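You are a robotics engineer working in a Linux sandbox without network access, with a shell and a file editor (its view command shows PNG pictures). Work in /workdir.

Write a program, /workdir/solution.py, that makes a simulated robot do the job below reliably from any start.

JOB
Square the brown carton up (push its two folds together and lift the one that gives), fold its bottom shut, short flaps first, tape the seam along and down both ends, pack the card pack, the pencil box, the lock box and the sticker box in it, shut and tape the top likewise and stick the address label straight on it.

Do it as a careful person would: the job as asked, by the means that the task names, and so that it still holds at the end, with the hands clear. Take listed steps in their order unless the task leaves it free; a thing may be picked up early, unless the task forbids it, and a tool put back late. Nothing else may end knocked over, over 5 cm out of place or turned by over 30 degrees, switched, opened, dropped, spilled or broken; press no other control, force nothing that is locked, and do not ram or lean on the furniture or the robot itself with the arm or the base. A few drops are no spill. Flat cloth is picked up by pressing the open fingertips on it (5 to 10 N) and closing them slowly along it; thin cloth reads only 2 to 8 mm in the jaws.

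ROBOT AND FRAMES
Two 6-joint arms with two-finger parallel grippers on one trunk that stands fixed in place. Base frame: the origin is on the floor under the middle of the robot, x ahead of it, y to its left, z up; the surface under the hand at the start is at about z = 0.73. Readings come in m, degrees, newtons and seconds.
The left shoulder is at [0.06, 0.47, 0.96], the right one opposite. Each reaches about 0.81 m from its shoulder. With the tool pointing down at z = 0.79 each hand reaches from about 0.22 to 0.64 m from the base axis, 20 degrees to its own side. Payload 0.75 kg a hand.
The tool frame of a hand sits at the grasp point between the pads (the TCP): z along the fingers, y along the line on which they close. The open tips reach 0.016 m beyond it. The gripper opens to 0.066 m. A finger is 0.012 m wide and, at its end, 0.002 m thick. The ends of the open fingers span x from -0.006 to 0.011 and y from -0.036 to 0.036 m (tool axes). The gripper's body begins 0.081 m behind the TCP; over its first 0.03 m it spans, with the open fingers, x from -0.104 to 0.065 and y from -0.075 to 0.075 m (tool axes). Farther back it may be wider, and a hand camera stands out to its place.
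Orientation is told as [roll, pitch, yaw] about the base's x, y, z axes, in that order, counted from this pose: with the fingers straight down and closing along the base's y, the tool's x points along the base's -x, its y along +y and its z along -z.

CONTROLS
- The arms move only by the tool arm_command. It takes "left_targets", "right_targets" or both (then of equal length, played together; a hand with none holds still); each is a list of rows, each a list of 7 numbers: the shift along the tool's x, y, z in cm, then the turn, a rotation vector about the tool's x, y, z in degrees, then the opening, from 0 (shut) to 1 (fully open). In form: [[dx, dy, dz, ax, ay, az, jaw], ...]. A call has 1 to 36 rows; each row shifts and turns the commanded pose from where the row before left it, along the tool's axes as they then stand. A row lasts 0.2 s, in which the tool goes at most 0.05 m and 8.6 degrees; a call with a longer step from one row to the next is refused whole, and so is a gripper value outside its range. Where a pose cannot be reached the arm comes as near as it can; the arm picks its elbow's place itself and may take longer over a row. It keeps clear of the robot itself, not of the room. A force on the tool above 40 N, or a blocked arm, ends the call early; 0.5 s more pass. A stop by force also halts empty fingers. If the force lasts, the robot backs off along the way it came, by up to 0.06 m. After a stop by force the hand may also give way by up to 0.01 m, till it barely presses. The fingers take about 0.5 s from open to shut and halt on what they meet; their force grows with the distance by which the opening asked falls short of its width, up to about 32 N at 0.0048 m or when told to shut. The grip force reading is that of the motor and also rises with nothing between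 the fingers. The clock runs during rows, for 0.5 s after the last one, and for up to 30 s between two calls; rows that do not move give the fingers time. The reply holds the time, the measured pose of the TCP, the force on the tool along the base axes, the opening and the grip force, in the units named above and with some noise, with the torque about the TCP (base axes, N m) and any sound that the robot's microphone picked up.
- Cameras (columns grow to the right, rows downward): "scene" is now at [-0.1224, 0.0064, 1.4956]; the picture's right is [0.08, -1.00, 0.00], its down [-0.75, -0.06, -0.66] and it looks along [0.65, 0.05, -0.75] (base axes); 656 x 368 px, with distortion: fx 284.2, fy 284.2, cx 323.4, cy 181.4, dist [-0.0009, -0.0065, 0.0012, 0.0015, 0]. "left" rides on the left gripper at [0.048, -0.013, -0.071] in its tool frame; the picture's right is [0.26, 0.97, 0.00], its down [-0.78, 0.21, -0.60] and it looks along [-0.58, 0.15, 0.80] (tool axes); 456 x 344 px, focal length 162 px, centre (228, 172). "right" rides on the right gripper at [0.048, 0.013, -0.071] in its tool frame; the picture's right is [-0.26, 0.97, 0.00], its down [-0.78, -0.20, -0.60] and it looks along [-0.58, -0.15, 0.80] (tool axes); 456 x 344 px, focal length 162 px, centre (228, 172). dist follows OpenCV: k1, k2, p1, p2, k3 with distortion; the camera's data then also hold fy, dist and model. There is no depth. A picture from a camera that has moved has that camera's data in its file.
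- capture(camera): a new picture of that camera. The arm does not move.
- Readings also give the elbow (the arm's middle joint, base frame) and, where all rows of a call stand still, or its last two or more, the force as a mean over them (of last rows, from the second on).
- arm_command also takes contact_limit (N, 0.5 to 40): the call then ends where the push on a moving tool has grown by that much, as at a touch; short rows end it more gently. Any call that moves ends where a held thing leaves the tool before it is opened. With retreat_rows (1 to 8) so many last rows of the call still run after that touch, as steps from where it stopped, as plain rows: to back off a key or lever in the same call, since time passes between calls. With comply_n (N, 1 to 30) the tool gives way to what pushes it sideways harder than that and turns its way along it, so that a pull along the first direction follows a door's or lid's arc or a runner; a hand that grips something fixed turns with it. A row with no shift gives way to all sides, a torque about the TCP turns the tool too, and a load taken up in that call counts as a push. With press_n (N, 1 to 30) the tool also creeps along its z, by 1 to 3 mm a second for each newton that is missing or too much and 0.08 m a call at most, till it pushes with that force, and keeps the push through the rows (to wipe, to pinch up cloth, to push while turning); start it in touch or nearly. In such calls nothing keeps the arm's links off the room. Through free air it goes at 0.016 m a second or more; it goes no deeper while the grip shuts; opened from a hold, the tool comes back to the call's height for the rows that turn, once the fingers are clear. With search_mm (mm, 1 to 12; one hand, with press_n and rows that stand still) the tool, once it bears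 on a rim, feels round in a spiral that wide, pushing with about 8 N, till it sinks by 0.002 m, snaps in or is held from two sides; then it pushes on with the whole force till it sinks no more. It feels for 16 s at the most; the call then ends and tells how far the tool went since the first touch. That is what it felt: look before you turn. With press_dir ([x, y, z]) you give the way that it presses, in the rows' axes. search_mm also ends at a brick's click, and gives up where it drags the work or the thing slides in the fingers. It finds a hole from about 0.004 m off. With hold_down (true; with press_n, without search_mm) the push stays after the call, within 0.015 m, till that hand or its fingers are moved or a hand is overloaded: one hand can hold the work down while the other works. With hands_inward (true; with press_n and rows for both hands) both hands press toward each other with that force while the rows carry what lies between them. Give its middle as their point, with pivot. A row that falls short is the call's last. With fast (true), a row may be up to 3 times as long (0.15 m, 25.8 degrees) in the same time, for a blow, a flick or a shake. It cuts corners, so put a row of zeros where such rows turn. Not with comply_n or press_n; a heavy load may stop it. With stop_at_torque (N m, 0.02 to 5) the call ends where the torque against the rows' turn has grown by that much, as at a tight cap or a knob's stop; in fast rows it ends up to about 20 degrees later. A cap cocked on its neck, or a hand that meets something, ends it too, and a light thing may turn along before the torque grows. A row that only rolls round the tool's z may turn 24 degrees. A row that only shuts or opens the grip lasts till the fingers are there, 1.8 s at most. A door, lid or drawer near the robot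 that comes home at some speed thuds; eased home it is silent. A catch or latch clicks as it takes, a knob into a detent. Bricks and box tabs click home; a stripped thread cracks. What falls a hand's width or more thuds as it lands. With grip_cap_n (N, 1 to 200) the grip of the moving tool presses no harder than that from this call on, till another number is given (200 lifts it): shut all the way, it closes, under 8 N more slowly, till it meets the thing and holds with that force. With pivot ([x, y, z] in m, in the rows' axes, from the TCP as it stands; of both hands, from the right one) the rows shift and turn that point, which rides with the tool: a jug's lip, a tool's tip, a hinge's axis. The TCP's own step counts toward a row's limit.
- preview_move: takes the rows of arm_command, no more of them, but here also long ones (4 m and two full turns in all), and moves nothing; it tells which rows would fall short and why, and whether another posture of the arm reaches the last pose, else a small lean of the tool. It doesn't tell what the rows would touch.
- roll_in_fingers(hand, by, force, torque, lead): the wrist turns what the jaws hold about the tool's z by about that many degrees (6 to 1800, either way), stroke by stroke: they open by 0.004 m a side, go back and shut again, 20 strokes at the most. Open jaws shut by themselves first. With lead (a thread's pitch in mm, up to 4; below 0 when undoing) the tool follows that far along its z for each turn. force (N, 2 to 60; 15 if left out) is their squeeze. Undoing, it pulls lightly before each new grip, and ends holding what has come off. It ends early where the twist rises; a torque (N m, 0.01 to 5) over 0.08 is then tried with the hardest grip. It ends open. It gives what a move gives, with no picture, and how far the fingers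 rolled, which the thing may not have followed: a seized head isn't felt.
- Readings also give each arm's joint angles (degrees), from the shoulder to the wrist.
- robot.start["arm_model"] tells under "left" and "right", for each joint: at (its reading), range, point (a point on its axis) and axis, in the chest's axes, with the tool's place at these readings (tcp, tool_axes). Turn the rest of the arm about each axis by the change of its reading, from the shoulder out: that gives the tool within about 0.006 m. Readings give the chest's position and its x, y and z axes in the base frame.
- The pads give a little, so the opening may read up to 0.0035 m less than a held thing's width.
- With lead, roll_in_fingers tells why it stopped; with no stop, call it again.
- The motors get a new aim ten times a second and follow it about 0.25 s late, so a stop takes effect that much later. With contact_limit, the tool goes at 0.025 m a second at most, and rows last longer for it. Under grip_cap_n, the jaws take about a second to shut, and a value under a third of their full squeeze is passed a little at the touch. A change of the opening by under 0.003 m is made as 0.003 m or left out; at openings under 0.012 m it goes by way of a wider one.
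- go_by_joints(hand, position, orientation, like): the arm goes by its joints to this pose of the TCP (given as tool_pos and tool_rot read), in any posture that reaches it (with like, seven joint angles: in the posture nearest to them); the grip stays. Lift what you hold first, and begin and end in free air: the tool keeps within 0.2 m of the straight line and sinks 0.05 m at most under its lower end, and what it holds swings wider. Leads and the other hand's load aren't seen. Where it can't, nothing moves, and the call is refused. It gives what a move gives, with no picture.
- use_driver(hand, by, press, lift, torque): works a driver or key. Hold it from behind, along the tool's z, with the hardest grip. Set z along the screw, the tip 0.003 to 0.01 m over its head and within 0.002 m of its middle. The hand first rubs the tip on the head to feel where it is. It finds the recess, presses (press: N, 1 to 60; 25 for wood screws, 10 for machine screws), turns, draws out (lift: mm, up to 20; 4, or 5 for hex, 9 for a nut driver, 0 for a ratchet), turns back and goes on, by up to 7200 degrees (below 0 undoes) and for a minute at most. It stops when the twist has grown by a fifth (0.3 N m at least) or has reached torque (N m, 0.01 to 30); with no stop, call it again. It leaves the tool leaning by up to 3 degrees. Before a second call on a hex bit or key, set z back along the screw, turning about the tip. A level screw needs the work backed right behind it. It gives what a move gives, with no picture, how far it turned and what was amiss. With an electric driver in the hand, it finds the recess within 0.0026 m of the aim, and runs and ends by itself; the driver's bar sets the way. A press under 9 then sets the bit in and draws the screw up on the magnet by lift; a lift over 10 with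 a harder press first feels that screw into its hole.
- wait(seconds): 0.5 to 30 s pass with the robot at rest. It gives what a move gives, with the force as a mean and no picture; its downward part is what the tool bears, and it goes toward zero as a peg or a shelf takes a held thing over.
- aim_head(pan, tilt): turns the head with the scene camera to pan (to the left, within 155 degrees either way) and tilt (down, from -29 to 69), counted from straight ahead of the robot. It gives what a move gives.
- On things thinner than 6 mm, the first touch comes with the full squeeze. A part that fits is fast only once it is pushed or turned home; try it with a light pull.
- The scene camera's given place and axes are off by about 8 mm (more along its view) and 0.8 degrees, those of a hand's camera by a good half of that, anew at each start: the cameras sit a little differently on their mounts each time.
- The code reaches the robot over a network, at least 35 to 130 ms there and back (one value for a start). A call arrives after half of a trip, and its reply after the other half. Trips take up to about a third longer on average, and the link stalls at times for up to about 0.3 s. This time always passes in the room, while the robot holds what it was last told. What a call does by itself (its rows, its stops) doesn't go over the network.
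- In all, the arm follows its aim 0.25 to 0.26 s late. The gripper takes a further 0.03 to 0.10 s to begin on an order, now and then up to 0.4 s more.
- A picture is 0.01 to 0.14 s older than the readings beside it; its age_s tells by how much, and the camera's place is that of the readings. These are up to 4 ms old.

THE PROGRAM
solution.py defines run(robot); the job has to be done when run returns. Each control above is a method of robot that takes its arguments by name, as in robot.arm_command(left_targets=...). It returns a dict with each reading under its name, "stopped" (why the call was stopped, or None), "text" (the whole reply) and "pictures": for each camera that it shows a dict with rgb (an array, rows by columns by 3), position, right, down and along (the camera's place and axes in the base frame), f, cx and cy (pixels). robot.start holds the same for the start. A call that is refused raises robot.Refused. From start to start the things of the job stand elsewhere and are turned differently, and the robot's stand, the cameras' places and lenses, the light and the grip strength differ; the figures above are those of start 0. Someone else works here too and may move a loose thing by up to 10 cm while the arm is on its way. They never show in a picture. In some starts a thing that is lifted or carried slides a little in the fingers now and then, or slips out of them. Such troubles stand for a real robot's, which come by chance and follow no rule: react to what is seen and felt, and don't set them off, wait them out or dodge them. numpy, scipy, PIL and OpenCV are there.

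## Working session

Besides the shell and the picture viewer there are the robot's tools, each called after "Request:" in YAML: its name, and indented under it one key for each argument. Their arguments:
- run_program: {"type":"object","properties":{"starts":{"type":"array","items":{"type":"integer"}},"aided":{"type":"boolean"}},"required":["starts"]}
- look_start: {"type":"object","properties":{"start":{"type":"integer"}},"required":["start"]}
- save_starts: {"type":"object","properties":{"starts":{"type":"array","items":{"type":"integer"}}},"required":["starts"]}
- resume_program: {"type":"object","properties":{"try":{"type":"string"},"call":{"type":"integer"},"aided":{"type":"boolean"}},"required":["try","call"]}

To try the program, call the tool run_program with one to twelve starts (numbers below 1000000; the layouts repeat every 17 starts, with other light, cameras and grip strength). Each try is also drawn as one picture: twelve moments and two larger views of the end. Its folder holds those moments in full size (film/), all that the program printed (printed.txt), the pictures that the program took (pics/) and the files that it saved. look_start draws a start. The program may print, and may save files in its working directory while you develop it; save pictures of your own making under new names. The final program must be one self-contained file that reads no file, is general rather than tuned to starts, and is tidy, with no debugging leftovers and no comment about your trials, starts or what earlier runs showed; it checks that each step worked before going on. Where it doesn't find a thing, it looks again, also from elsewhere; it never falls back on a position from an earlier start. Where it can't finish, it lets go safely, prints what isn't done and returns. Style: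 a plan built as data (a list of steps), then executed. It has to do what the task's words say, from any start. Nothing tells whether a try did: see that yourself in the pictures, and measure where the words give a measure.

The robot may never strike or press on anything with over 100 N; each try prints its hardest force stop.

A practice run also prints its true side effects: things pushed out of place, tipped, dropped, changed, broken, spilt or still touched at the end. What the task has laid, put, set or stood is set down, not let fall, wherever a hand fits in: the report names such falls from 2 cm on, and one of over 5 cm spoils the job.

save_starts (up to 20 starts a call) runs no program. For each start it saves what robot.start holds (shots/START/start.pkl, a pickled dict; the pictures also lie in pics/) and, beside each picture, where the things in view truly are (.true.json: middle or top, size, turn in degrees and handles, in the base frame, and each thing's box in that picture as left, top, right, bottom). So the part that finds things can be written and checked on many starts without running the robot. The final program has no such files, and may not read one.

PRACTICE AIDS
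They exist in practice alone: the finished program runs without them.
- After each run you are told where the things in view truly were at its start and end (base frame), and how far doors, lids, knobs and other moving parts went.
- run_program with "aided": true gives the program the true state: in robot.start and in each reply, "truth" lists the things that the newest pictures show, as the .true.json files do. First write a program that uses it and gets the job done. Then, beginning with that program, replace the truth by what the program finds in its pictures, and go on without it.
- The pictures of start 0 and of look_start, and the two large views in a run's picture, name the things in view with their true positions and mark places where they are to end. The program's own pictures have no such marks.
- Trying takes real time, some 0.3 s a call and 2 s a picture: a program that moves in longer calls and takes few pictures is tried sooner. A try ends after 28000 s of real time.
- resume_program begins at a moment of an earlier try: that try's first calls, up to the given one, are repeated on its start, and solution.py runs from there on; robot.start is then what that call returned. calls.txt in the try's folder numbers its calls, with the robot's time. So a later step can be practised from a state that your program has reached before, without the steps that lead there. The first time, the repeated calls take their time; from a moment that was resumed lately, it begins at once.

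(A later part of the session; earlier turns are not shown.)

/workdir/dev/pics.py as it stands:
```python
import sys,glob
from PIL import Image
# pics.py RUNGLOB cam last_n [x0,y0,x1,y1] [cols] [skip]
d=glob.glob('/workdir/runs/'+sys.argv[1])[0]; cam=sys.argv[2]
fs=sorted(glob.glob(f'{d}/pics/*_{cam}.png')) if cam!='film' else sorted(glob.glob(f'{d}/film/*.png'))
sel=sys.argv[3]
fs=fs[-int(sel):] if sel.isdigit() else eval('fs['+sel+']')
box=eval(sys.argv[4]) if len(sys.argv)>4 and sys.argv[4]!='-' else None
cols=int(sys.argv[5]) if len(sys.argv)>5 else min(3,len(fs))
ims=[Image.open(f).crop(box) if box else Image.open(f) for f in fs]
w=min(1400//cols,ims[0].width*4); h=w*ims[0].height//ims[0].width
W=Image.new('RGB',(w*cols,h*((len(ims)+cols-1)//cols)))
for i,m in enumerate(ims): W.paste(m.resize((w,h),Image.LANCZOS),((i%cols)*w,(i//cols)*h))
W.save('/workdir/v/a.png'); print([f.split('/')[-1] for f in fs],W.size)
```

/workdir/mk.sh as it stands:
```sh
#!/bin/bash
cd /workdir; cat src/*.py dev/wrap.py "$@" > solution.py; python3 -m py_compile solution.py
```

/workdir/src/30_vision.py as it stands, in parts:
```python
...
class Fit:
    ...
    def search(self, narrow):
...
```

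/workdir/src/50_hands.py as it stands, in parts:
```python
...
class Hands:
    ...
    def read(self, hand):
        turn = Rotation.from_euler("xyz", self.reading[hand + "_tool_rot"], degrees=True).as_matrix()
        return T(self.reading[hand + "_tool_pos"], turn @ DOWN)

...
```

```bash
cd /workdir; sed -n 1,224p src/76_tape.py
```

```text
# ---------------------------------------------------------------- taping

GUN_WEIGHT, GUN_MIDDLE = 4.0, np.array([0.03, -0.01, 0])
SAGGING_GRIP = 18  # lifted with so little squeeze, the gun sags till its handle's tail rests against the hand
ROLLING_FORCE, HARDEST_ROLLING, END_WALL = 5.8, 8.5, HALF_LONG + BOARD
Face = namedtuple("Face", "normal level along raises play")  # raises: the handle's angle along the face; play: how far the jaws may give
FAR_WALL = Face(-Y, END_WALL, Z, ((0, 0.04), (81, 77)), 0.001)
TOP = Face(Z, LID, Y, ((-0.1, 0.03, 0.1), (56, 52, 40)), 0.002)
NEAR_WALL = Face(Y, END_WALL, Z, ((-0.01, 0.04), (36, 31)), 0.0026)
DRIFT = (-0.045, 0.045, 0.07, 0.11), (0, 0.005, 0.005, 0.002)  # along the seam: how far the loaded wrist lets the roller drift to the right
SEAM, TAIL = np.linspace(-0.099, 0.099, 12), LID - np.array([0.013, 0.035, 0.056])


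def hold_gun(job, hold):
    job.gun_hold = hold
    job.hands.load["right"] = Load(GUN_WEIGHT, app(inv(hold), GUN_MIDDLE), app(inv(hold), GUN_POINTS))


def lying_grip(hands, place):
    """The grip on the lying gun that keeps the wrist farthest from its stops."""
    grips = {roll: raised(place, GUN_HEIGHT) @ gun_grip(roll) for roll in (0, 3, -3, 6, -6)}
    spare = lambda grip: min(8, *(hands.spare("right", raised(grip, up)) for up in (0, 0.04, 0.08)))
    return grips[max(grips, key=lambda roll: spare(grips[roll]) - 0.3 * abs(roll))]


def take_gun(job):
    hands = job.hands
    if hands.load["right"].weight:
        return
    for _ in range(5):
        spot = job.spots["gun"] if "gun" in job.spots else job.look_for("gun", "right")
        hands.travel({"right": raised(lying_grip(hands, on_table(spot)), 0.075)}, {"right": 1})
        place = job.sight("right", "gun")
        grip = lying_grip(hands, place)
        if (apart(hands.aim["right"], raised(grip, 0.075)) > (0.022, 12)).any():
            continue
        hands.move({"right": raised(grip, 0.045)}, step=0.02)
        hands.settle("right")
        hands.move({"right": grip}, step=0.012)
        hands.grip({"right": 0}, SAGGING_GRIP)
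        if abs(hands.gap("right") - HANDLE[1][1]) < 0.003:
            hold_gun(job, GUN_HANGING)
            job.gun_home = place if job.gun_home is None else job.gun_home
            job.note("gun", None)
            with suppress(Slipped):
                hands.move({"right": raised(grip, 0.045)}, step=0.012)
                hands.grip({"right": 0})
                return hands.move({"right": raised(grip, 0.08)}, step=0.012)
        hands.grip({"right": 1})
        hands.move({"right": raised(grip, 0.075)}, step=0.02)
    raise Trouble("the tape gun would not be gripped")


def put_gun_back(job):
    hands = job.hands
    take_gun(job)
    grip = lying_grip(hands, job.gun_home)
    hands.travel({"right": raised(grip, 0.1)})
    hands.settle("right", within=0.003)
    hands.move({"right": raised(grip, 0.012)}, step=0.012)
    hands.load["right"] = NO_LOAD
    hands.move({"right": pressing("right", grip, -2 * Z)}, step=0.005)
    hands.grip({"right": 1})
    hands.move({"right": raised(grip, 0.075)}, step=0.02)
    job.note("gun", spot_of(job.gun_home))
    job.sight("right", "gun")


def see_gun_in_hand(job):
    """Takes down how the gun sits in the fingers; gives how far the arm has to aim aside for it to run on the seam."""
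    hands = job.hands
    gun = lambda values: hands.at("right") @ inv(nudged(job.gun_hold, values))
    seat = Fit([hands.view("right")], lambda values: roll_shape(gun(values), 30), np.zeros(6), [0.005, 0.001, 0.005, 1.5, 8, 0.8])
    if seat.score < 0.3 or not -0.003 < hands.gap("right") - HANDLE[1][1] < 0.012:
        raise Trouble("the tape gun does not sit in the hand as it should")
    error = Fit([hands.view("scene")], lambda shift: roll_shape(shifted(gun(seat.values), shift)), np.zeros(3), [0.006] * 3)
    hold_gun(job, nudged(job.gun_hold, seat.values))
    return 0.001 - error.values @ place_of(job.carton)[:3, 0] * (error.score > 0.35)


class Roller:
    """Rolls the gun over the carton with a steady force, which the wrist's moment tells."""

    def __init__(self, job, aside=0.0):
        self.hands, self.place, self.seat, self.aside = job.hands, place_of(job.carton), job.gun_hold, aside
        self.gap, self.face, self.steer = job.hands.gap("right"), FAR_WALL, np.zeros(3)
        self.touches = []  # how far off its face the roller has seemed to be while it pressed on

    def allow(self, by):
        """For this arm the carton lies that much farther along the seam than it is seen."""
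        self.place = self.place @ T(by * Y)

    def moment(self):
        arm = self.hands.at("right")[:3, :3] @ self.hands.load["right"].middle
        return (self.hands.moment("right") - np.cross(arm, -GUN_WEIGHT * Z)) @ self.place[:3, 0]

    def hold(self):
        """Under load the handle turns between the fingers, and prises them apart."""
        turn = np.interp(self.hands.gap("right") - self.gap, (0, 0.0012, 0.0035, 0.006), (0, 7, 13.5, 19))
        return T(self.seat[:3, 3], rotm(Ry(-24) @ Z * turn * (1 if self.face is NEAR_WALL else -1)) @ self.seat[:3, :3])

    def middle(self):
        return app(inv(self.place) @ self.hands.at("right") @ inv(self.hold()), ROLLER)

    def force(self):
        return self.moment() / np.cross(self.middle() - app(inv(self.place), self.hands.at("right")[:3, 3]), self.face.normal)[0]

    def off(self):
        return self.middle() @ self.face.normal - self.face.level - ROLLER_RADIUS

    def point(self, face, station, off=0.0):
        point = (face.level + ROLLER_RADIUS + off) * face.normal + station * face.along
        return point + (self.aside + np.interp(point[1], *DRIFT)) * X

    def pose(self, face, station, off, more=0.0):
        """The hand's pose with the roller this far off a face and the handle raised so much more than usual."""
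        x, y, z = self.point(face, station, off) + self.steer
        return gun_at(self.place, y, z, np.interp(station, *face.raises) + more, x) @ self.hold()

    def press(self, station, force):
        face = self.face
        push, roller = -force * self.place[:3, :3] @ face.normal, app(inv(self.hold()), ROLLER)
        pose = self.pose(face, station, np.clip(self.off(), -0.014, 0.02))
        self.hands.move({"right": pressing("right", pose, push, roller)}, step=0.008, turn=4)
        miss = (self.point(face, station) - self.middle()) * (1 - np.abs(face.normal))
        self.steer = np.clip(self.steer + 0.4 * miss, -0.01, 0.01)

    def roll(self, face, stations):
        """Presses on at each station until tape is heard to come off the roll, or it is as hard as the carton and the jaws bear."""
        self.face, self.steer, asked = face, self.steer * X, 4.0
        for station in stations:
            since = len(self.hands.heard)
            for _ in range(8):
                self.press(station, asked)
                felt, ripped = self.force(), "rip" in self.hands.heard[since:]
                strain = self.hands.gap("right") - self.gap - face.play
                most = np.interp(strain, (-0.0005, 0, 0.0006, 0.0016), (1, 0, 0, -1.5))
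                asked = np.clip(asked + np.clip(0.6 * ((ROLLING_FORCE if ripped else HARDEST_ROLLING) - felt), -2, most), 3, 11)
                self.touches += [self.off()] * bool(felt > 3.5 or ripped)
                if face is TOP and station > 0.07 and felt < 2.5 and self.off() < -0.0075:
                    self.allow(self.middle()[1] - END_WALL - 0.006)  # it has run over the edge
                    break
                if face is NEAR_WALL and felt < -1.5:  # it hangs on the lid's edge
                    self.steer, asked = self.steer * X, 4.0
                    self.hands.move({"right": [self.pose(face, LID, 0.022), self.pose(face, station, 0.014)]}, step=0.01, turn=4)
                if self.off() < (-0.016 if face is TOP else -0.026):
                    raise Trouble("the carton has given way under the roller")
                if ripped or (felt > HARDEST_ROLLING - 1 or strain > 0) and abs(self.middle() @ face.along - station) < 0.007:
                    break
        self.steer = self.steer * X

    def begin(self, face, stations):
        """Tape comes off the roll only along the seam's line: where little or none is heard, the run is made again farther to a side."""
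        for aside in self.aside + np.array([0, 0.015, -0.015]):
            if aside != self.aside:
                lifted, self.aside, self.touches = self.pose(face, stations[-1], 0.012), aside, []
                self.hands.move({"right": [lifted, self.pose(face, stations[0], 0.01)]}, step=0.01, turn=4)
            since = len(self.hands.heard)
            self.roll(face, stations)
            if self.hands.heard[since:].count("rip") >= 2:
                return
        raise Trouble("no tape comes off the roll")


def brace(job, x, y, face):
    """The left hand holds the carton down, and against the roller's push on this face."""
    place = place_of(job.carton)
    job.hands.move({"left": pressing("left", holding(place, x, y), 2.5 * place[:3, :3] @ face.normal - 16 * Z)}, step=0.01)


def tape(job):
    hands = job.hands
    take_gun(job)
    if not job.held_shut:
        hands.travel({"left": holding(place_of(job.carton), -0.018, 0.04, 0.03)}, {"left": AJAR})
    hands.travel({"right": raised(Roller(job).pose(FAR_WALL, TAIL[1], 0.025), 0.08)})
    aside = see_gun_in_hand(job)
    if not job.see_carton(shift=0.006, flaps=1):
        job.find_carton()
    if not job.held_shut or apart(hands.at("left"), holding(place_of(job.carton), -0.018, 0.04))[0] > 0.018:
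        hold_down(job, -0.018, 0.04)
    job.held_shut = True
    roller = Roller(job, aside)
    hands.move({"right": [raised(roller.pose(FAR_WALL, TAIL[1], 0.025), 0.08), roller.pose(FAR_WALL, TAIL[1], 0.012)]}, step=0.02)
    hands.settle("right", within=0.003)
    brace(job, -0.018, 0.04, FAR_WALL)
    roller.begin(FAR_WALL, TAIL[[1, 2, 1, 0]])
    hands.move({"right": [roller.pose(FAR_WALL, TAIL[0], 0.012), roller.pose(FAR_WALL, LID + 0.03, 0.01)]}, step=0.01, turn=4)
    brace(job, -0.018, 0.04, TOP)
    aside = see_gun_in_hand(job) + roller.aside - aside
    job.see_carton(shift=0.004, flaps=1)
    early, roller = np.clip(np.mean(roller.touches[:2] or [0.0]), -0.004, 0.011), Roller(job, aside)
    roller.allow(-early - 0.001)
    hands.move({"right": roller.pose(TOP, SEAM[0], 0.008)}, step=0.01, turn=4)
    roller.begin(TOP, SEAM[:5])
    hold_down(job, 0.052, 0.06)
    roller.allow(0.002)
    roller.roll(TOP, SEAM[5:])
    hands.move({"right": [roller.pose(TOP, END_WALL, 0.005), roller.pose(NEAR_WALL, LID + 0.016, 0.008), roller.pose(NEAR_WALL, TAIL[0], 0.01)]}, step=0.01, turn=4)
    hold_down(job, 0.0, 0.04)
    brace(job, 0.0, 0.04, NEAR_WALL)
    roller.roll(NEAR_WALL, TAIL)
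    hands.move({"right": [roller.pose(NEAR_WALL, TAIL[1], 0.025, 10), roller.pose(NEAR_WALL, LID + 0.08, 0.03, 25)]}, step=0.012)
    job.held_shut, job.taped, job.maybe = False, True, []
    hands.move({"left": holding(place_of(job.carton), 0.01, 0.04, 0.06)})
    hands.rest("left")


def bare_spots(views, place, face, stations):
    """How many places along a face are seen, and in no picture redder or glossier than the card beside them."""
    middles = face.level * face.normal + np.outer(stations, face.along)
    points = app(place, middles[:, None] + np.outer((-0.046, -0.012, 0.012, 0.046), X))
    seen, taped = np.zeros((2, len(stations)), bool)
    for view in views:
        if unit(app(inv(place), view.place[:3, 3]) - middles.mean(0)) @ face.normal > 0.25:
            pixels = view.pixels(points)
            free = view.sample(view.free, pixels) > 0.9
            shown = free[:, 1:3].all(1) & free[:, ::3].any(1)
            tones, beside = view.sample(view.tones, pixels), free[:, ::3, None] + 1e-6
            lighter, redder, _ = (tones[:, 1:3].mean(1) - (tones[:, ::3] * beside).sum(1) / beside.sum(1)).T
            seen, taped = seen | shown, taped | shown & (redder + lighter.clip(0) > 0.08)
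    return int((seen & ~taped).sum())
```

```bash
cd /workdir && sed -n '545,606p' runs/147_start141/calls.txt | cut -c1-150; python3 dev/pics.py '147_start141' scene 'slice(-9,None)' '(200,40,520,280)' 3
```

```text
545 963.7 s arm_command
546 964.5 s arm_command
547 964.6 s capture
548 964.8 s capture
549 965.0 s capture
550 967.9 s arm_command
551 969.1 s arm_command
552 970.1 s arm_command
553 971.3 s arm_command
554 973.4 s arm_command
555 973.6 s capture
556 973.7 s capture
557 973.9 s capture
558 975.9 s arm_command
559 976.7 s arm_command
560 977.8 s arm_command
561 978.8 s arm_command
562 979.8 s arm_command
563 981.0 s arm_command
564 982.3 s arm_command
565 983.7 s arm_command
566 986.1 s arm_command
567 987.0 s arm_command
568 987.1 s capture
569 987.3 s capture
570 987.5 s capture
571 990.4 s arm_command
572 991.4 s arm_command
573 992.7 s arm_command
574 995.0 s arm_command
575 995.1 s capture
576 995.3 s capture
577 995.4 s capture
578 997.3 s arm_command
579 998.2 s arm_command
580 999.0 s arm_command
581 1000.0 s arm_command
582 1001.1 s arm_command
583 1002.3 s arm_command
584 1003.5 s arm_command
585 1004.4 s arm_command
586 1005.6 s arm_command
587 1007.9 s arm_command
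588 1008.7 s arm_command
589 1008.8 s capture
590 1009.0 s capture
591 1009.2 s capture
592 1012.1 s arm_command
593 1013.1 s arm_command
594 1014.2 s arm_command
595 1026.6 s arm_command
596 1029.4 s arm_command
597 1031.7 s arm_command
598 1032.9 s arm_command
599 1034.5 s arm_command
600 1036.0 s arm_command
601 1036.1 s capture
602 1037.6 s arm_command
603 1039.5 s arm_command
604 1042.7 s arm_command
605 1048.6 s arm_command
['584_scene.png', '591_scene.png', '592_scene.png', '604_scene.png', '605_scene.png', '611_scene.png', '612_scene.png', '625_scene.png', '626_scene.png'] (1398, 1047)
```

View /workdir/v/a.png

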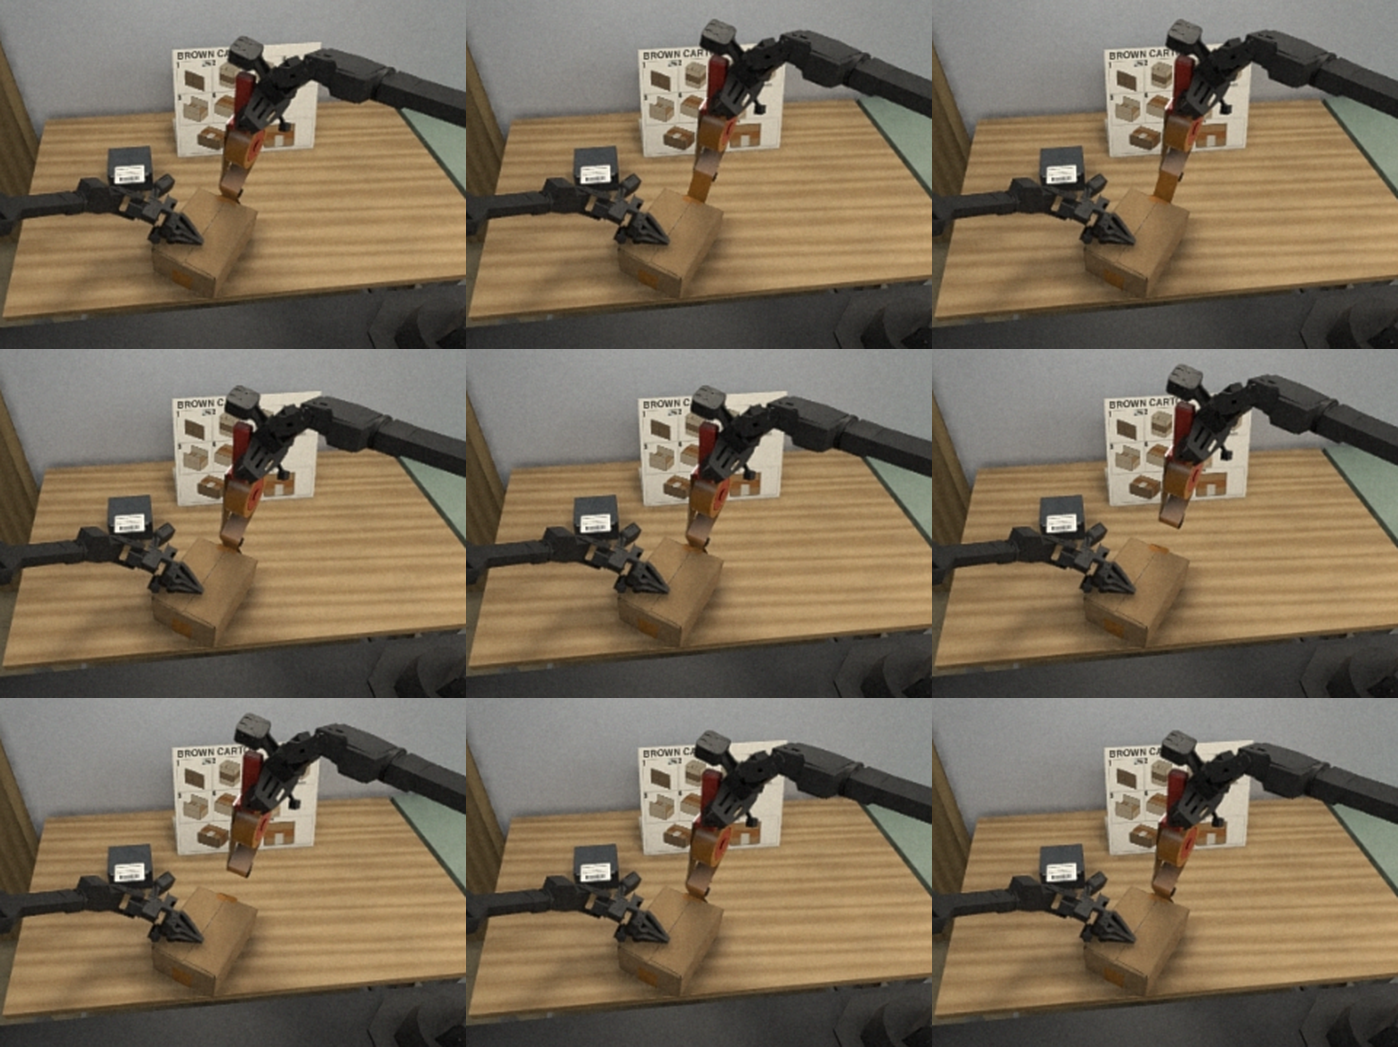

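```bash
cd /workdir && cat go.sh rs.sh dev/b2.py sh.sh; ./go.sh "$(cat dev/b2.py)
STOP='check the bottom'" && tail -5 solution.py
```

```text
#!/bin/bash
cd /workdir; echo "$1" > /tmp/opt.py; ./mk.sh /tmp/opt.py
#!/bin/bash
# rs.sh "RUN:CALL RUN:CALL ..." [python lines] : build solution.py with the jobs of those step marks; prints the calls to resume from
cd /workdir; echo "$2" > /tmp/opt.py; ./mk.sh /tmp/opt.py
python3 - <<PY
import pickle,base64,glob,io,sys
import solution as S
out=[]
for e in "$1".split():
    run,n=e.split(':'); n=int(n); d=glob.glob('runs/'+run)[0]; M=pickle.load(open(d+'/marks.pkl','rb'))
    job=S.Unpick(io.BytesIO(M[n])).load()[0]; first=min(M)
    L=[i for i in pickle.load(open(d+'/log.pkl','rb')) if i[0] not in('joints','start')]
    t=[r['t'] for _,_,r in L[:n-first] if 't' in r]; t=t[-1] if t else job.hands.reading['t']
    print(d,n,'t',t); out.append((t,base64.b64encode(M[n]).decode(),[list(r['pictures']['scene']['position']) for _,_,r in L if 'scene' in r['pictures']][-1]))
open('solution.py','a').write('\nINIT=%r\n'%out)
PY
_press=Roller.press
def press(s,station,force):
    out=sys.stdout; sys.stdout=io.StringIO(); n=len(s.hands.heard)
    try: _press(s,station,force)
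    finally: txt=sys.stdout.getvalue(); sys.stdout=out
    tr=''; heard=s.hands.heard[n:].strip()
    if TRUTH==True or TRUTH=='rip' and (heard or s.force()>HARDEST_ROLLING-1):
        LOG.capture(camera='scene')
        if 'red tape gun' in LOG.fresh: tr=gun_state(JOB[0]).split(' H')[0]+' c '+f0(spot_of(true_place(JOB[0]))*[1000,1000,1])
    print(f"#{LOG.n} {'FTN'[int(s.face.normal[1])+1]}{station*1000:.0f} ask {force:.1f} f {s.force():.1f} g {s.hands.gap('right')*1000:.1f} est {f0(s.middle()*1000)} {tr} {heard}", *[l for l in txt.split('\n') if 'STOP' in l or 'SHORT' in l])
Roller.press=press; TRUTH='rip'
#!/bin/bash
# sh.sh RUNGLOB FROM [TO] : compact log between two steps
for d in /workdir/runs/$1; do echo "--- $(basename $d)"; sed -n "/^== .*$2/,/^== .*${3:-NEVER}/p" $d/log.txt | sed -E 's/^(#[0-9]+) [0-9]+s [a-z_]+:/\1 /' | tr '\n' '~' | sed 's/~   TRUE//g' | tr '~' '\n' | cut -c1-${4:-175}; done
        LOG.capture(camera='scene')
        if 'red tape gun' in LOG.fresh: tr=gun_state(JOB[0]).split(' H')[0]+' c '+f0(spot_of(true_place(JOB[0]))*[1000,1000,1])
    print(f"#{LOG.n} {'FTN'[int(s.face.normal[1])+1]}{station*1000:.0f} ask {force:.1f} f {s.force():.1f} g {s.hands.gap('right')*1000:.1f} est {f0(s.middle()*1000)} {tr} {heard}", *[l for l in txt.split('\n') if 'STOP' in l or 'SHORT' in l])
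Roller.press=press; TRUTH='rip'
STOP='check the bottom'
```

Request:
run_program:
  starts: [141]
  aided: true

```text
start 141: the program ran to its end; ended at 448 s after 258 calls; force stops 0; side effects: none; picture: runs/148_start141/film.png
truly, at the start (base frame, m): brown carton middle [0.437, -0.175, 0.732], turned -90.0 degrees; card pack middle [0.358, 0.052, 0.742], turned -109.0 degrees; brown carton inside top [0.397, -0.175, 0.808], turned -90.0 degrees; pencil box middle [0.478, 0.019, 0.739], turned 134.0 degrees; lock box middle [0.33, 0.179, 0.746], turned 126.0 degrees; sticker box middle [0.502, 0.18, 0.744], turned 69.0 degrees; address label middle [0.58, 0.06, 0.806], turned -90.0 degrees; brown carton left bottom flap middle [0.357, -0.145, 0.738], turned to 0.0 degrees (shut 90.0, open 0.0); brown carton front bottom flap middle [0.353, -0.175, 0.732], turned to 0.0 degrees (shut 90.0, open 0.0); brown carton left wall middle [0.437, -0.145, 0.738], turned to 2.0 degrees (shut 90.0, open 0.0); brown carton back bottom flap middle [0.353, -0.325, 0.741], turned to 0.0 degrees (shut 90.0, open 0.0); brown carton left top flap middle [0.517, -0.145, 0.738], turned to 0.0 degrees (shut 90.0, open 0.0); brown carton back wall middle [0.437, -0.325, 0.741], turned to 178.0 degrees (shut 90.0, open 0.0); brown carton front top flap middle [0.521, -0.175, 0.732], turned to 0.0 degrees (shut 90.0, open 0.0); label feeder middle [0.633, 0.06, 0.767], turned -90.0 degrees; brown carton back top flap middle [0.521, -0.325, 0.741], turned to 0.0 degrees (shut 90.0, open 0.0)
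truly, at the end (base frame, m): brown carton middle [0.331, -0.169, 0.851], turned -33.0 degrees; card pack middle [0.617, 0.221, 0.742], turned 1.0 degrees; brown carton inside top [0.373, -0.104, 0.891], turned -33.0 degrees; pencil box middle [0.417, 0.21, 0.739], turned 91.0 degrees; lock box middle [0.508, 0.264, 0.746], turned 1.0 degrees; sticker box middle [0.502, 0.18, 0.744], turned 69.0 degrees; address label middle [0.58, 0.06, 0.806], turned -90.0 degrees; red tape gun middle [0.454, -0.577, 0.759], turned 10.0 degrees; yellow t-shirt middle [0.48, -1.006, 0.762], its own corners (two of the hem, then the upper outer ends) [[0.401, -1.01, 0.731], [0.473, -1.001, 0.731], [0.529, -1.104, 0.731], [0.425, -0.929, 0.731]], the middle of its top edge [0.564, -1.028, 0.735], 21% lying open; brown carton back wall middle [0.42, -0.044, 0.851], turned to 92.5 degrees (shut 90.0, open 0.0); brown carton left wall middle [0.286, -0.048, 0.851], turned to 87.5 degrees (shut 90.0, open 0.0); brown carton front top flap middle [0.331, -0.169, 0.768], turned to 0.3 degrees (shut 90.0, open 0.0); brown carton left bottom flap middle [0.317, -0.07, 0.893], turned to 90.0 degrees (shut 90.0, open 0.0)
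truly, parts that move: brown carton left bottom flap turns from 90 (shut) to 0 (open) degrees: 0 at the start, -2.2 to 111.7 on the way, 90 at the end; brown carton front bottom flap turns from 90 (shut) to 0 (open) degrees: 0 at the start, -13.8 to 90.3 on the way, 90.1 at the end; brown carton left wall turns from 90 (shut) to 0 (open) degrees: 2 at the start, 2 to 135 on the way, 87.5 at the end; brown carton back bottom flap turns from 90 (shut) to 0 (open) degrees: 0 at the start, -12.1 to 90.3 on the way, 90.3 at the end; brown carton left top flap turns from 90 (shut) to 0 (open) degrees: 0 at the start, -0.4 to 0 on the way, -0.3 at the end; brown carton back wall turns from 90 (shut) to 0 (open) degrees: 178 at the start, 45 to 178 on the way, 92.5 at the end; brown carton front top flap turns from 90 (shut) to 0 (open) degrees: 0 at the start, 0 to 7.6 on the way, 0.3 at the end; brown carton back top flap turns from 90 (shut) to 0 (open) degrees: 0 at the start, -2.9 to 2.6 on the way, 1.5 at the end
```

```bash
cd /workdir && ./sh.sh '148_*' 'tape the bottom' 'put the gun' 170 | head -90; grep -n "def gun_state" -A12 dev/wrap.py
```

```text
--- 148_start141
== 183 [9] tape the bottom
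#184 travel r 495,-198,1138 e -2,-2,3 F 0,-1,-1 g 21.8 | 
#188 move r 487,-187,1056 e -0,-1,1 F 6,4,-1 g 21.8 | 
#189 move l 342,-93,914 e 11,-9,52 F 7,-7,24 g 5.0 | 
#190 F14 ask 4.0 f 3.6 g 21.8 est 2,-127,14  
#192 F14 ask 5.0 f 3.7 g 21.8 est 0,-123,11 |roller -3,-123,25 t 80 gz -0,-0 c 374,-110,57 rip
#194 F-7 ask 6.0 f 5.0 g 22.1 est 2,-121,-4 |roller 0,-124,9 t 78 gz -0,-1 c 374,-110,57 rip
#196 F14 ask 6.5 f 5.2 g 22.4 est -3,-121,8 |roller -3,-121,22 t 78 gz 2,-1 c 374,-110,57 rip
#198 F36 ask 6.9 f 6.6 g 22.8 est -3,-128,32 |roller -2,-122,45 t 77 gz 2,-1 c 374,-110,57 rip
#199 move r 478,-181,1119 e -1,-1,-1 F -5,-3,-8 g 21.8 | 
#200 move l 343,-92,915 e 16,-5,46 F 7,-6,20 g 5.6 | 
#204 move r 398,-122,1097 e -0,1,0 F 5,5,-2 g 21.8 | 
#205 T-99 ask 4.0 f 0.5 g 21.8 est -4,-94,61  
#206 T-99 ask 5.0 f 1.6 g 21.8 est 2,-93,53  
#208 T-99 ask 6.0 f 6.7 g 21.8 est 5,-98,51 |roller 3,-93,62 t 57 gz 0,-0 c 374,-110,57 rip
#210 T-81 ask 5.5 f 9.2 g 21.8 est 3,-88,52 |roller 1,-85,62 t 55 gz 0,0 c 374,-110,57 
#212 T-81 ask 5.1 f 9.4 g 21.8 est 1,-85,51 |roller -2,-82,62 t 55 gz -0,1 c 374,-110,57 rip
#214 T-63 ask 3.1 f 2.1 g 21.8 est -1,-61,52 |roller -2,-57,62 t 55 gz 1,0 c 374,-110,57 rip
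#216 T-45 ask 4.1 f 6.7 g 21.8 est 1,-47,52 |roller 0,-46,63 t 53 gz 0,-0 c 374,-110,57 rip
#218 T-27 ask 3.5 f 5.7 g 21.8 est 2,-28,52 |roller 3,-22,62 t 54 gz -5,-0 c 377,-111,52 rip
#219 move l 356,-25,913 e -2,1,-0 F -1,-0,4 g 8.3 | 
#220 move l 357,-24,912 e 7,-8,38 F -1,-0,22 g 5.0 | 
#222 T-9 ask 4.0 f 6.4 g 21.8 est 3,-11,52 |roller -2,-2,63 t 53 gz -5,1 c 378,-110,52 rip
#224 T9 ask 3.6 f 5.5 g 21.8 est 5,8,52 |roller -2,18,62 t 53 gz -5,1 c 378,-110,52 rip
#226 T27 ask 3.8 f 6.5 g 21.8 est 5,27,52 |roller -3,36,62 t 52 gz -6,1 c 378,-110,52 rip
#228 T45 ask 3.4 f 5.5 g 21.8 est 6,45,53 |roller -3,52,63 t 49 gz -5,1 c 378,-110,52 rip
#230 T63 ask 3.6 f 6.1 g 21.8 est 6,63,53 |roller 4,67,63 t 45 gz 0,-0 c 375,-108,57 rip
#232 T81 ask 3.4 f 5.2 g 21.8 est 5,80,54 |roller 1,88,61 t 44 gz 0,1 c 375,-108,57 rip
#234 T99 ask 3.8 f 5.7 g 21.8 est 4,99,54 |roller 1,106,62 t 40 gz -0,1 c 375,-108,57 rip
#235 move r 150,45,1013 e -0,1,-0 F 0,2,-2 g 21.8 | 
#236 move l 345,-80,916 e -2,1,3 F -3,5,4 g 7.9 | 
#237 move l 346,-79,915 e 7,-9,46 F -2,1,25 g 5.0 | 
#238 move l 346,-78,914 e 14,-9,54 F 4,-2,29 g 4.0 | 
#239 N36 ask 4.0 f 1.3 g 21.8 est 4,119,37  
#240 N36 ask 5.0 f 1.6 g 21.8 est 4,113,33  
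#242 N36 ask 6.0 f 3.6 g 21.8 est 4,111,35 |roller -0,122,35 t 32 gz -0,2 c 375,-108,57 rip
#244 N14 ask 7.0 f 3.1 g 22.1 est 5,111,11 |roller 2,124,11 t 36 gz -1,2 c 375,-108,57 rip
#246 N-7 ask 8.0 f 4.8 g 22.4 est 3,112,-9 |roller -0,122,-7 t 38 gz -1,2 c 375,-108,57 rip
#247 move r 186,18,1149 e -1,1,-6 F -1,0,-8 g 22.4 | snap
#248 move l 349,-72,966 e -3,-0,-8 F -1,1,-3 g 8.3 | 
#249 travel l 345,360,993 e -2,-1,-1 F 4,-2,1 g 8.3 |   BBF=90 FBF=90 LBF=90 LW=88 |roller -18,161,133 t 58 gz -7,2 H -39,-16,-3 2,-54,3 M 0.25
   OWN at 375,-116,57 skew -2 flaps 90,90,90,90
== 250 [10] put the gun back
57:def gun_state(job):
58-    G = true_gun(job); H = inv(G) @ job.hands.at('right'); L = inv(true_place(job)) @ G
59-    return f"|roller {f0(app(L, ROLLER) * 1000)} t {np.degrees(np.arctan2(-L[2, 0], -L[1, 0])):.0f} gz {f0(np.degrees(L[1:3, 2]))} H {f0(H[:3, 3] * 1000)} {f0(rotv(H[:3, :3] @ Rz(180) @ DOWN))} M {job.hands.moment('right') @ place_of(job.carton)[:3, 0]:.2f}"
60-def state(tag=''):
61-    o = []
62-    for n, t in LOG.fresh.items():
63-        if 'now' in t:
64-            if 'flap' in n and abs(t['now']) < 1.5 or ('back wall' in n or 'right wall' in n) and 'brown carton left wall' in LOG.fresh: continue
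65-            o.append(''.join(w[0] for w in n.split()[2:]).upper() + f"={t['now']:.0f}")
66-    g = lambda n: np.array(LOG.fresh['brown carton ' + n]['centre'])
67-    for a, b, turn in (('left wall', 'right wall', -90), ('left top flap', 'right top flap', -90), ('left bottom flap', 'right bottom flap', -90)):
68-        if all('brown carton ' + n in LOG.fresh for n in (a, b)):
69-            d = g(a) - g(b); o.append(f"at {f0((g(a)+g(b))*500)} yaw {wrap(np.degrees(np.arctan2(d[1],d[0]))+turn-45,180)+45:.0f}"); break
```

```bash
cd /workdir && cat > dev/t61.py <<'E'
import glob,re,numpy as np
rows=[]
for d in sorted(glob.glob('runs/14[0-58]_*')):
    try: txt=open(d+'/log.txt').read()
    except OSError: continue
    for stage in ('bottom','top'):
        m=re.search(r'== \d+ \[\d+\] tape the '+stage+r'\n(.*?)\n==',txt,re.S)
        if not m: continue
        T=re.findall(r'#\d+ T(-?\d+) ask \S+ f (\S+) g \S+ est (-?\d+),(-?\d+),(-?\d+) \|roller (-?\d+),(-?\d+),(-?\d+)',m.group(1))
        if len(T)<8: continue
        T=np.array(T,float)
        rows.append((d[5:],stage,T[:3,4].mean()-62.5,T[-3:,4].mean()-62.5,T[:,4].min()-62.5,np.abs(np.diff(T[:,4])).max(),T[0,6],T[-1,6]))
for st in ('bottom','top'):
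    A=np.array([r[2:] for r in rows if r[1]==st]); print(st,len(A),'mean',A.mean(0).round(1),'std',A.std(0).round(1),'min',A.min(0).round(1),'max',A.max(0).round(1))
for r in sorted(rows,key=lambda r:r[4])[:8]: print(r[0],r[1],np.round(r[2:],1))
E
python3 dev/t61.py; grep -h "given way" runs/1[34]*/printed.txt | sort | uniq -c; grep -l "given way" runs/1[34]*/printed.txt
```

```text
bottom 27 mean [ -6.3  -6.3  -7.1   1.5 -93.3 101.8] std [1.5 1.5 1.5 1.  2.9 4.9] min [ -11.2   -9.5  -11.5    1.  -100.    88. ] max [ -3.2  -3.8  -4.5   4.  -86.  117. ]
top 23 mean [ -7.4  -7.   -8.    1.1 -93.4 103.3] std [1.2 1.6 1.5 0.7 3.1 2.7] min [ -9.8 -11.2 -11.5   0.  -99.   94. ] max [ -5.5  -4.5  -5.5   3.  -87.  109. ]
144_start108 top [ -9.2 -11.2 -11.5   2.  -96.   94. ]
148_start141 bottom [-11.2  -8.8 -11.5   1.  -93.  106. ]
145_start115 top [ -9.8  -9.5 -10.5   1.  -99.  102. ]
145_start120 top [ -8.8  -9.5 -10.5   3.  -88.  103. ]
144_start107 bottom [ -8.8  -8.5  -9.5   2.  -92.  100. ]
144_start107 top [ -9.5  -7.5  -9.5   1.  -94.  104. ]
144_start108 bottom [ -7.2  -8.5  -9.5   3.  -96.   97. ]
145_start116 top [ -7.8  -7.8  -9.5   3.  -92.  105. ]
      3 Trouble in the step 'tape the bottom': the carton has given way under the roller
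      5 Trouble in the step 'tape the top': the carton has given way under the roller
runs/134_start90/printed.txt
runs/147_start141/printed.txt
```

```bash
cd /workdir && cat src/80_label.py; cat dev/t54.py
```

```text
# ---------------------------------------------------------------- the label

LABEL_GOAL = T([0.031, 0, LID], Rz(-90))
PEEL = ((0.003, 0, 0.012, 12), (0.009, -0.002, 0.02, 25), (0.017, -0.006, 0.028, 36), (0.025, -0.012, 0.04, 40), (0.03, -0.02, 0.065, 40))


def label_pinch(label, yaw, by=(0, 0, 0), pitch=12, peel=0):
    """The left hand's fingers above and under the label's left front corner, or this far from there."""
    return label @ tip(np.add([-0.017, 0.026, 0.003], by), Ry(peel) @ Rz(yaw) @ Ry(pitch) @ pointing(X, -Z))


def peeling(label, yaw):
    """The poses in which the hand looks at the label, comes up to it, pinches it, and peels it off its backing."""
    coming = [label_pinch(label, yaw, (-0.053, 0.01, 0.037), 25), label_pinch(label, yaw, (-0.028, 0, 0)), label_pinch(label, yaw)]
    return coming + [label_pinch(label, yaw, by, peel=peel) for *by, peel in PEEL]


def laying(goal, yaw, height):
    return label_pinch(goal, yaw, (0.1 * height, 0, height - 0.003), 30)


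def best_yaw(job, label):
    """The way to come at the label that leaves the hand the most room, at the feeder and on the carton."""
    hands, goal = job.hands, place_of(job.carton) @ LABEL_GOAL

    def room(yaw):
        way = [laying(goal, yaw, height) for height in (0.07, 0.035, 0)]
        at_feeder = [hands.clearance("left", peeling(label, yaw + doubt), 0.5, ["feeder"]) for doubt in (-7, 0, 7)]
        return min(0.035, *at_feeder, hands.clearance("left", way, 0, ["carton"]))

    return max(range(-20, -91, -5), key=lambda yaw: room(yaw) - 0.00005 * abs(yaw + 50))


def see_label(views, near, spread):
    """How the label lies in this place's frame, or None if it isn't near; the spread is for its shift and its turn."""
    place = lambda values: nudged(T(), values)
    white = [view.painted(WHITE) for view in views]
    whiteness = lambda fit: max(view.share(image, [rectangle(near @ place(fit.values), LABEL_SIZE)]) for view, image in zip(views, white))
    fits = [Fit(views, lambda values: label_shape(near @ place(values)), [x, y, 0, 0, 0, 0], spread)
            for x in (0, -0.012, 0.012) for y in (0, -0.01, 0.01)]
    best = max(fits, key=lambda fit: fit.score + whiteness(fit))
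    return place(best.values) if best.score > 0.4 and whiteness(best) > 0.35 else None


def take_label(job):
    hands = job.hands
    if job.label_yaw is not None:
        return
    hands.rest()
    feeder = on_table(job.look_for("feeder"))
    label = feeder @ T([-LABEL_AHEAD, 0, LABEL_HEIGHT])
    yaw = best_yaw(job, label)
    hands.travel({"left": peeling(label, yaw)[0]}, {"left": 0.5})
    view = hands.view("left")
    view.uncover(box_points(feeder, FEEDER_SIZE, 1))
    seen = see_label([view], label, (0.008, 0.008, 0.003, 0.3, 0.3, 5))
    if seen is None:
        raise Trouble("the label is not on its feeder")
    _, before, pinch, *peel = peeling(label @ seen, yaw)
    hands.move({"left": before}, step=0.012)
    hands.settle("left", within=0.0015)
    hands.move({"left": pinch}, step=0.008)
    hands.grip({"left": 0})
    hands.move({"left": peel}, step=0.004, turn=4)
    job.label_yaw = yaw


def stick_label(job):
    """The left hand lays the label on the lid, and lets go once the right hand holds it down."""
    hands, yaw = job.hands, job.label_yaw
    if yaw is None:
        return
    goal = lambda: place_of(job.carton) @ LABEL_GOAL
    dab = lambda x, y, z: goal() @ tip([x, y, z], Rz(110) @ Ry(-25) @ DOWN)
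    hands.travel({"left": laying(goal(), yaw, 0.07), "right": shifted(dab(0, 0, 0.11), -0.09 * goal()[:3, 1])}, {"right": 1})
    views = [hands.view(name) for name in ("scene", "right")]
    seen = see_label(views, hands.at("left") @ inv(label_pinch(T(), yaw)), (0.004, 0.004, 0.005, 10, 10, 6))
    if seen is None:
        job.label_yaw = None
        raise Trouble("the label is not in the hand")
    if not job.fit_carton(views, flaps=0.5):
        raise Trouble("the carton is not where it was")
    turn = np.interp(spot_of(seen)[2], (-30, -5, 5, 30), (-30, -2, 2, 30))  # a turn of a few degrees is mostly the cameras' own error
    aim = goal() @ inv(T(seen[:3, 3] * [1, 1, 0], Rz(turn)))
    hands.move({"left": laying(aim, yaw, 0.035)}, step=0.012)
    hands.settle("left")
    hands.move({"left": laying(aim, yaw, 0.005)}, step=0.005)
    hands.move({"right": [dab(0.006, -0.006, 0.04), dab(0.006, -0.006, 0.005), pressing("right", dab(0.006, -0.006, 0), -8 * Z)]}, {"right": 0}, step=0.012)
    hands.grip({"left": 0.15})
    job.label_yaw = None
    hands.move({"left": [backed(laying(aim, yaw, 0.005), 0.015), backed(laying(aim, yaw, 0.007), 0.05)]}, step=0.005)
    hands.rest("left")


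def rub_label(job):
    """Presses the label on all over, and sees that it lies straight."""
    hands = job.hands
    hands.move({"right": raised(hands.at("right"), 0.05)}, step=0.015)
    hands.rest()
    for rubbed in (False, True):
        views = [hands.view(name) for name in ("scene", *SIDE)]
        job.fit_carton(views, flaps=0.5)
        goal = place_of(job.carton) @ LABEL_GOAL
        seen = see_label(views, goal, (0.01, 0.01, 0.002, 1, 1, 10))
        if seen is None:
            raise Trouble("the label is not on the carton")
        if not rubbed:
            dab = lambda x, y, z: goal @ tip(app(seen, [x, y, 0]) * [1, 1, 0] + z * Z, Rz(110) @ Ry(-25) @ DOWN)
            hands.travel({"right": dab(0, 0, 0.04)}, {"right": 0})
            for x, y in ((-0.018, -0.026), (-0.018, 0.024), (0.018, 0.024), (0.018, -0.026), (0, 0)):
                hands.move({"right": [raised(hands.at("right"), 0.016), dab(x, y, 0.012), dab(x, y, 0), pressing("right", dab(x, y, 0), -8 * Z)]}, step=0.01)
            hands.move({"right": dab(0, 0, 0.05)}, step=0.015)
            hands.rest()
    if abs(spot_of(seen)[2]) > 10:
        raise Trouble("the label lies askew")

import re,glob,sys,numpy as np
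E=[]
for f in sorted(sum((glob.glob('/workdir/runs/'+g+'/log.txt') for g in sys.argv[1:]),[])):
    txt=open(f).read()
    L=re.findall(r"LABEL \{'centre': \[(.*?)\], 'yaw': (\S+), 'tilt': (\d+)\}\s+.* at (\S+) yaw (-?\d+).*\s+OWN at (\S+) skew (-?\d+)",txt)
    if len(L)>=3 and 'job is done' in txt:
        c,yaw,tilt,at,cy,own,sk=L[-1]
        e=(float(yaw)-float(cy)+90)%180-90
        c=np.array(list(map(float,c.split(','))))*1000-np.array(list(map(float,at.split(','))))
        a=np.radians(float(cy)); R=np.array([[np.cos(a),np.sin(a)],[-np.sin(a),np.cos(a)]])
        print(f.split('/')[-2],'err',e,'own yaw err',float(L[-3][5].split(',')[2])-float(L[-3][4]),'held',L[-3][1],L[-3][2],'pos',(R@c[:2]).round()); E.append(e)

print(np.mean(E),np.std(E),len(E))
```

```bash
cd /workdir && python3 - <<'E'
import glob,re
for d in sorted(glob.glob('runs/1[34]*')):
    try: L=open(d+'/log.txt').read().split('\n')
    except OSError: continue
    for i,l in enumerate(L):
        m=re.match(r'#\d+ T(81|99) ask \S+ f (\S+) g \S+ est (-?\d+),(-?\d+),(-?\d+)',l)
        if m and float(m.group(2))<2.5:
            print(d[5:]); print('\n'.join('   '+x[:100] for x in L[i-1:i+3]))
E
python3 dev/t54.py '14[0-5]*' '13[5-9]*' | tail -40
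```

```text
142_start90
   #221 T81 ask 3.7 f 7.1 g 21.8 est 9,79,58 |roller 1,87,63 t 44 gz 1,-1 c 374,-110,56 rip
   #223 T99 ask 3.0 f 1.4 g 21.8 est 8,105,56 |roller -1,117,54 t 43 gz 1,-1 c 374,-110,56 rip
   #224 393s tape:move r 157,51,1011 e -3,1,-2 F 0,2,-2 g 21.8 | 
   #225 397s hold_down:move l 344,-84,916 e -1,-0,2 F -1,2,3 g 8.3 | 
135_start85 err 0.0 own yaw err -1.0 held -88.0 49 pos [35.  0.]
135_start86 err 0.0 own yaw err -1.0 held -80.0 51 pos [37.  4.]
135_start90 err -2.0 own yaw err 1.0 held -97.0 52 pos [39.  3.]
144_start100 err -7.0 own yaw err 1.0 held -99.0 52 pos [32.  4.]
144_start102 err 3.0 own yaw err -2.0 held -87.0 49 pos [37.  2.]
144_start103 err -3.0 own yaw err -1.0 held -83.0 51 pos [35.  7.]
144_start104 err -3.0 own yaw err 0.0 held -104.0 52 pos [36.  1.]
144_start105 err 2.0 own yaw err 0.0 held -81.0 49 pos [37.  4.]
144_start106 err -2.0 own yaw err 1.0 held -98.0 52 pos [32.  1.]
144_start107 err -1.0 own yaw err 0.0 held -98.0 52 pos [34.  3.]
144_start108 err -2.0 own yaw err 0.0 held -68.0 49 pos [31. -0.]
144_start97 err -1.0 own yaw err -3.0 held -99.0 53 pos [32.  4.]
144_start98 err 0.0 own yaw err 0.0 held -75.0 48 pos [30.  2.]
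144_start99 err 1.0 own yaw err -1.0 held -97.0 53 pos [37.  2.]
145_start101 err -1.0 own yaw err -1.0 held -110.0 52 pos [30.  3.]
145_start109 err -3.0 own yaw err 1.0 held -98.0 52 pos [31.  3.]
145_start110 err -2.0 own yaw err 0.0 held -97.0 53 pos [31.  0.]
145_start112 err -2.0 own yaw err 0.0 held -89.0 52 pos [32.  2.]
145_start113 err -3.0 own yaw err -1.0 held -100.0 53 pos [30.  2.]
145_start114 err -2.0 own yaw err -1.0 held -98.0 53 pos [33.  2.]
145_start115 err -1.0 own yaw err -2.0 held -75.0 48 pos [33.  0.]
145_start116 err -3.0 own yaw err -1.0 held -98.0 53 pos [31. -0.]
145_start117 err 0.0 own yaw err 1.0 held -97.0 52 pos [32.  2.]
145_start119 err 2.0 own yaw err -1.0 held -86.0 47 pos [32.  0.]
145_start120 err -1.0 own yaw err -2.0 held -83.0 52 pos [32.  2.]
-1.24 2.0254382241875457 25
```

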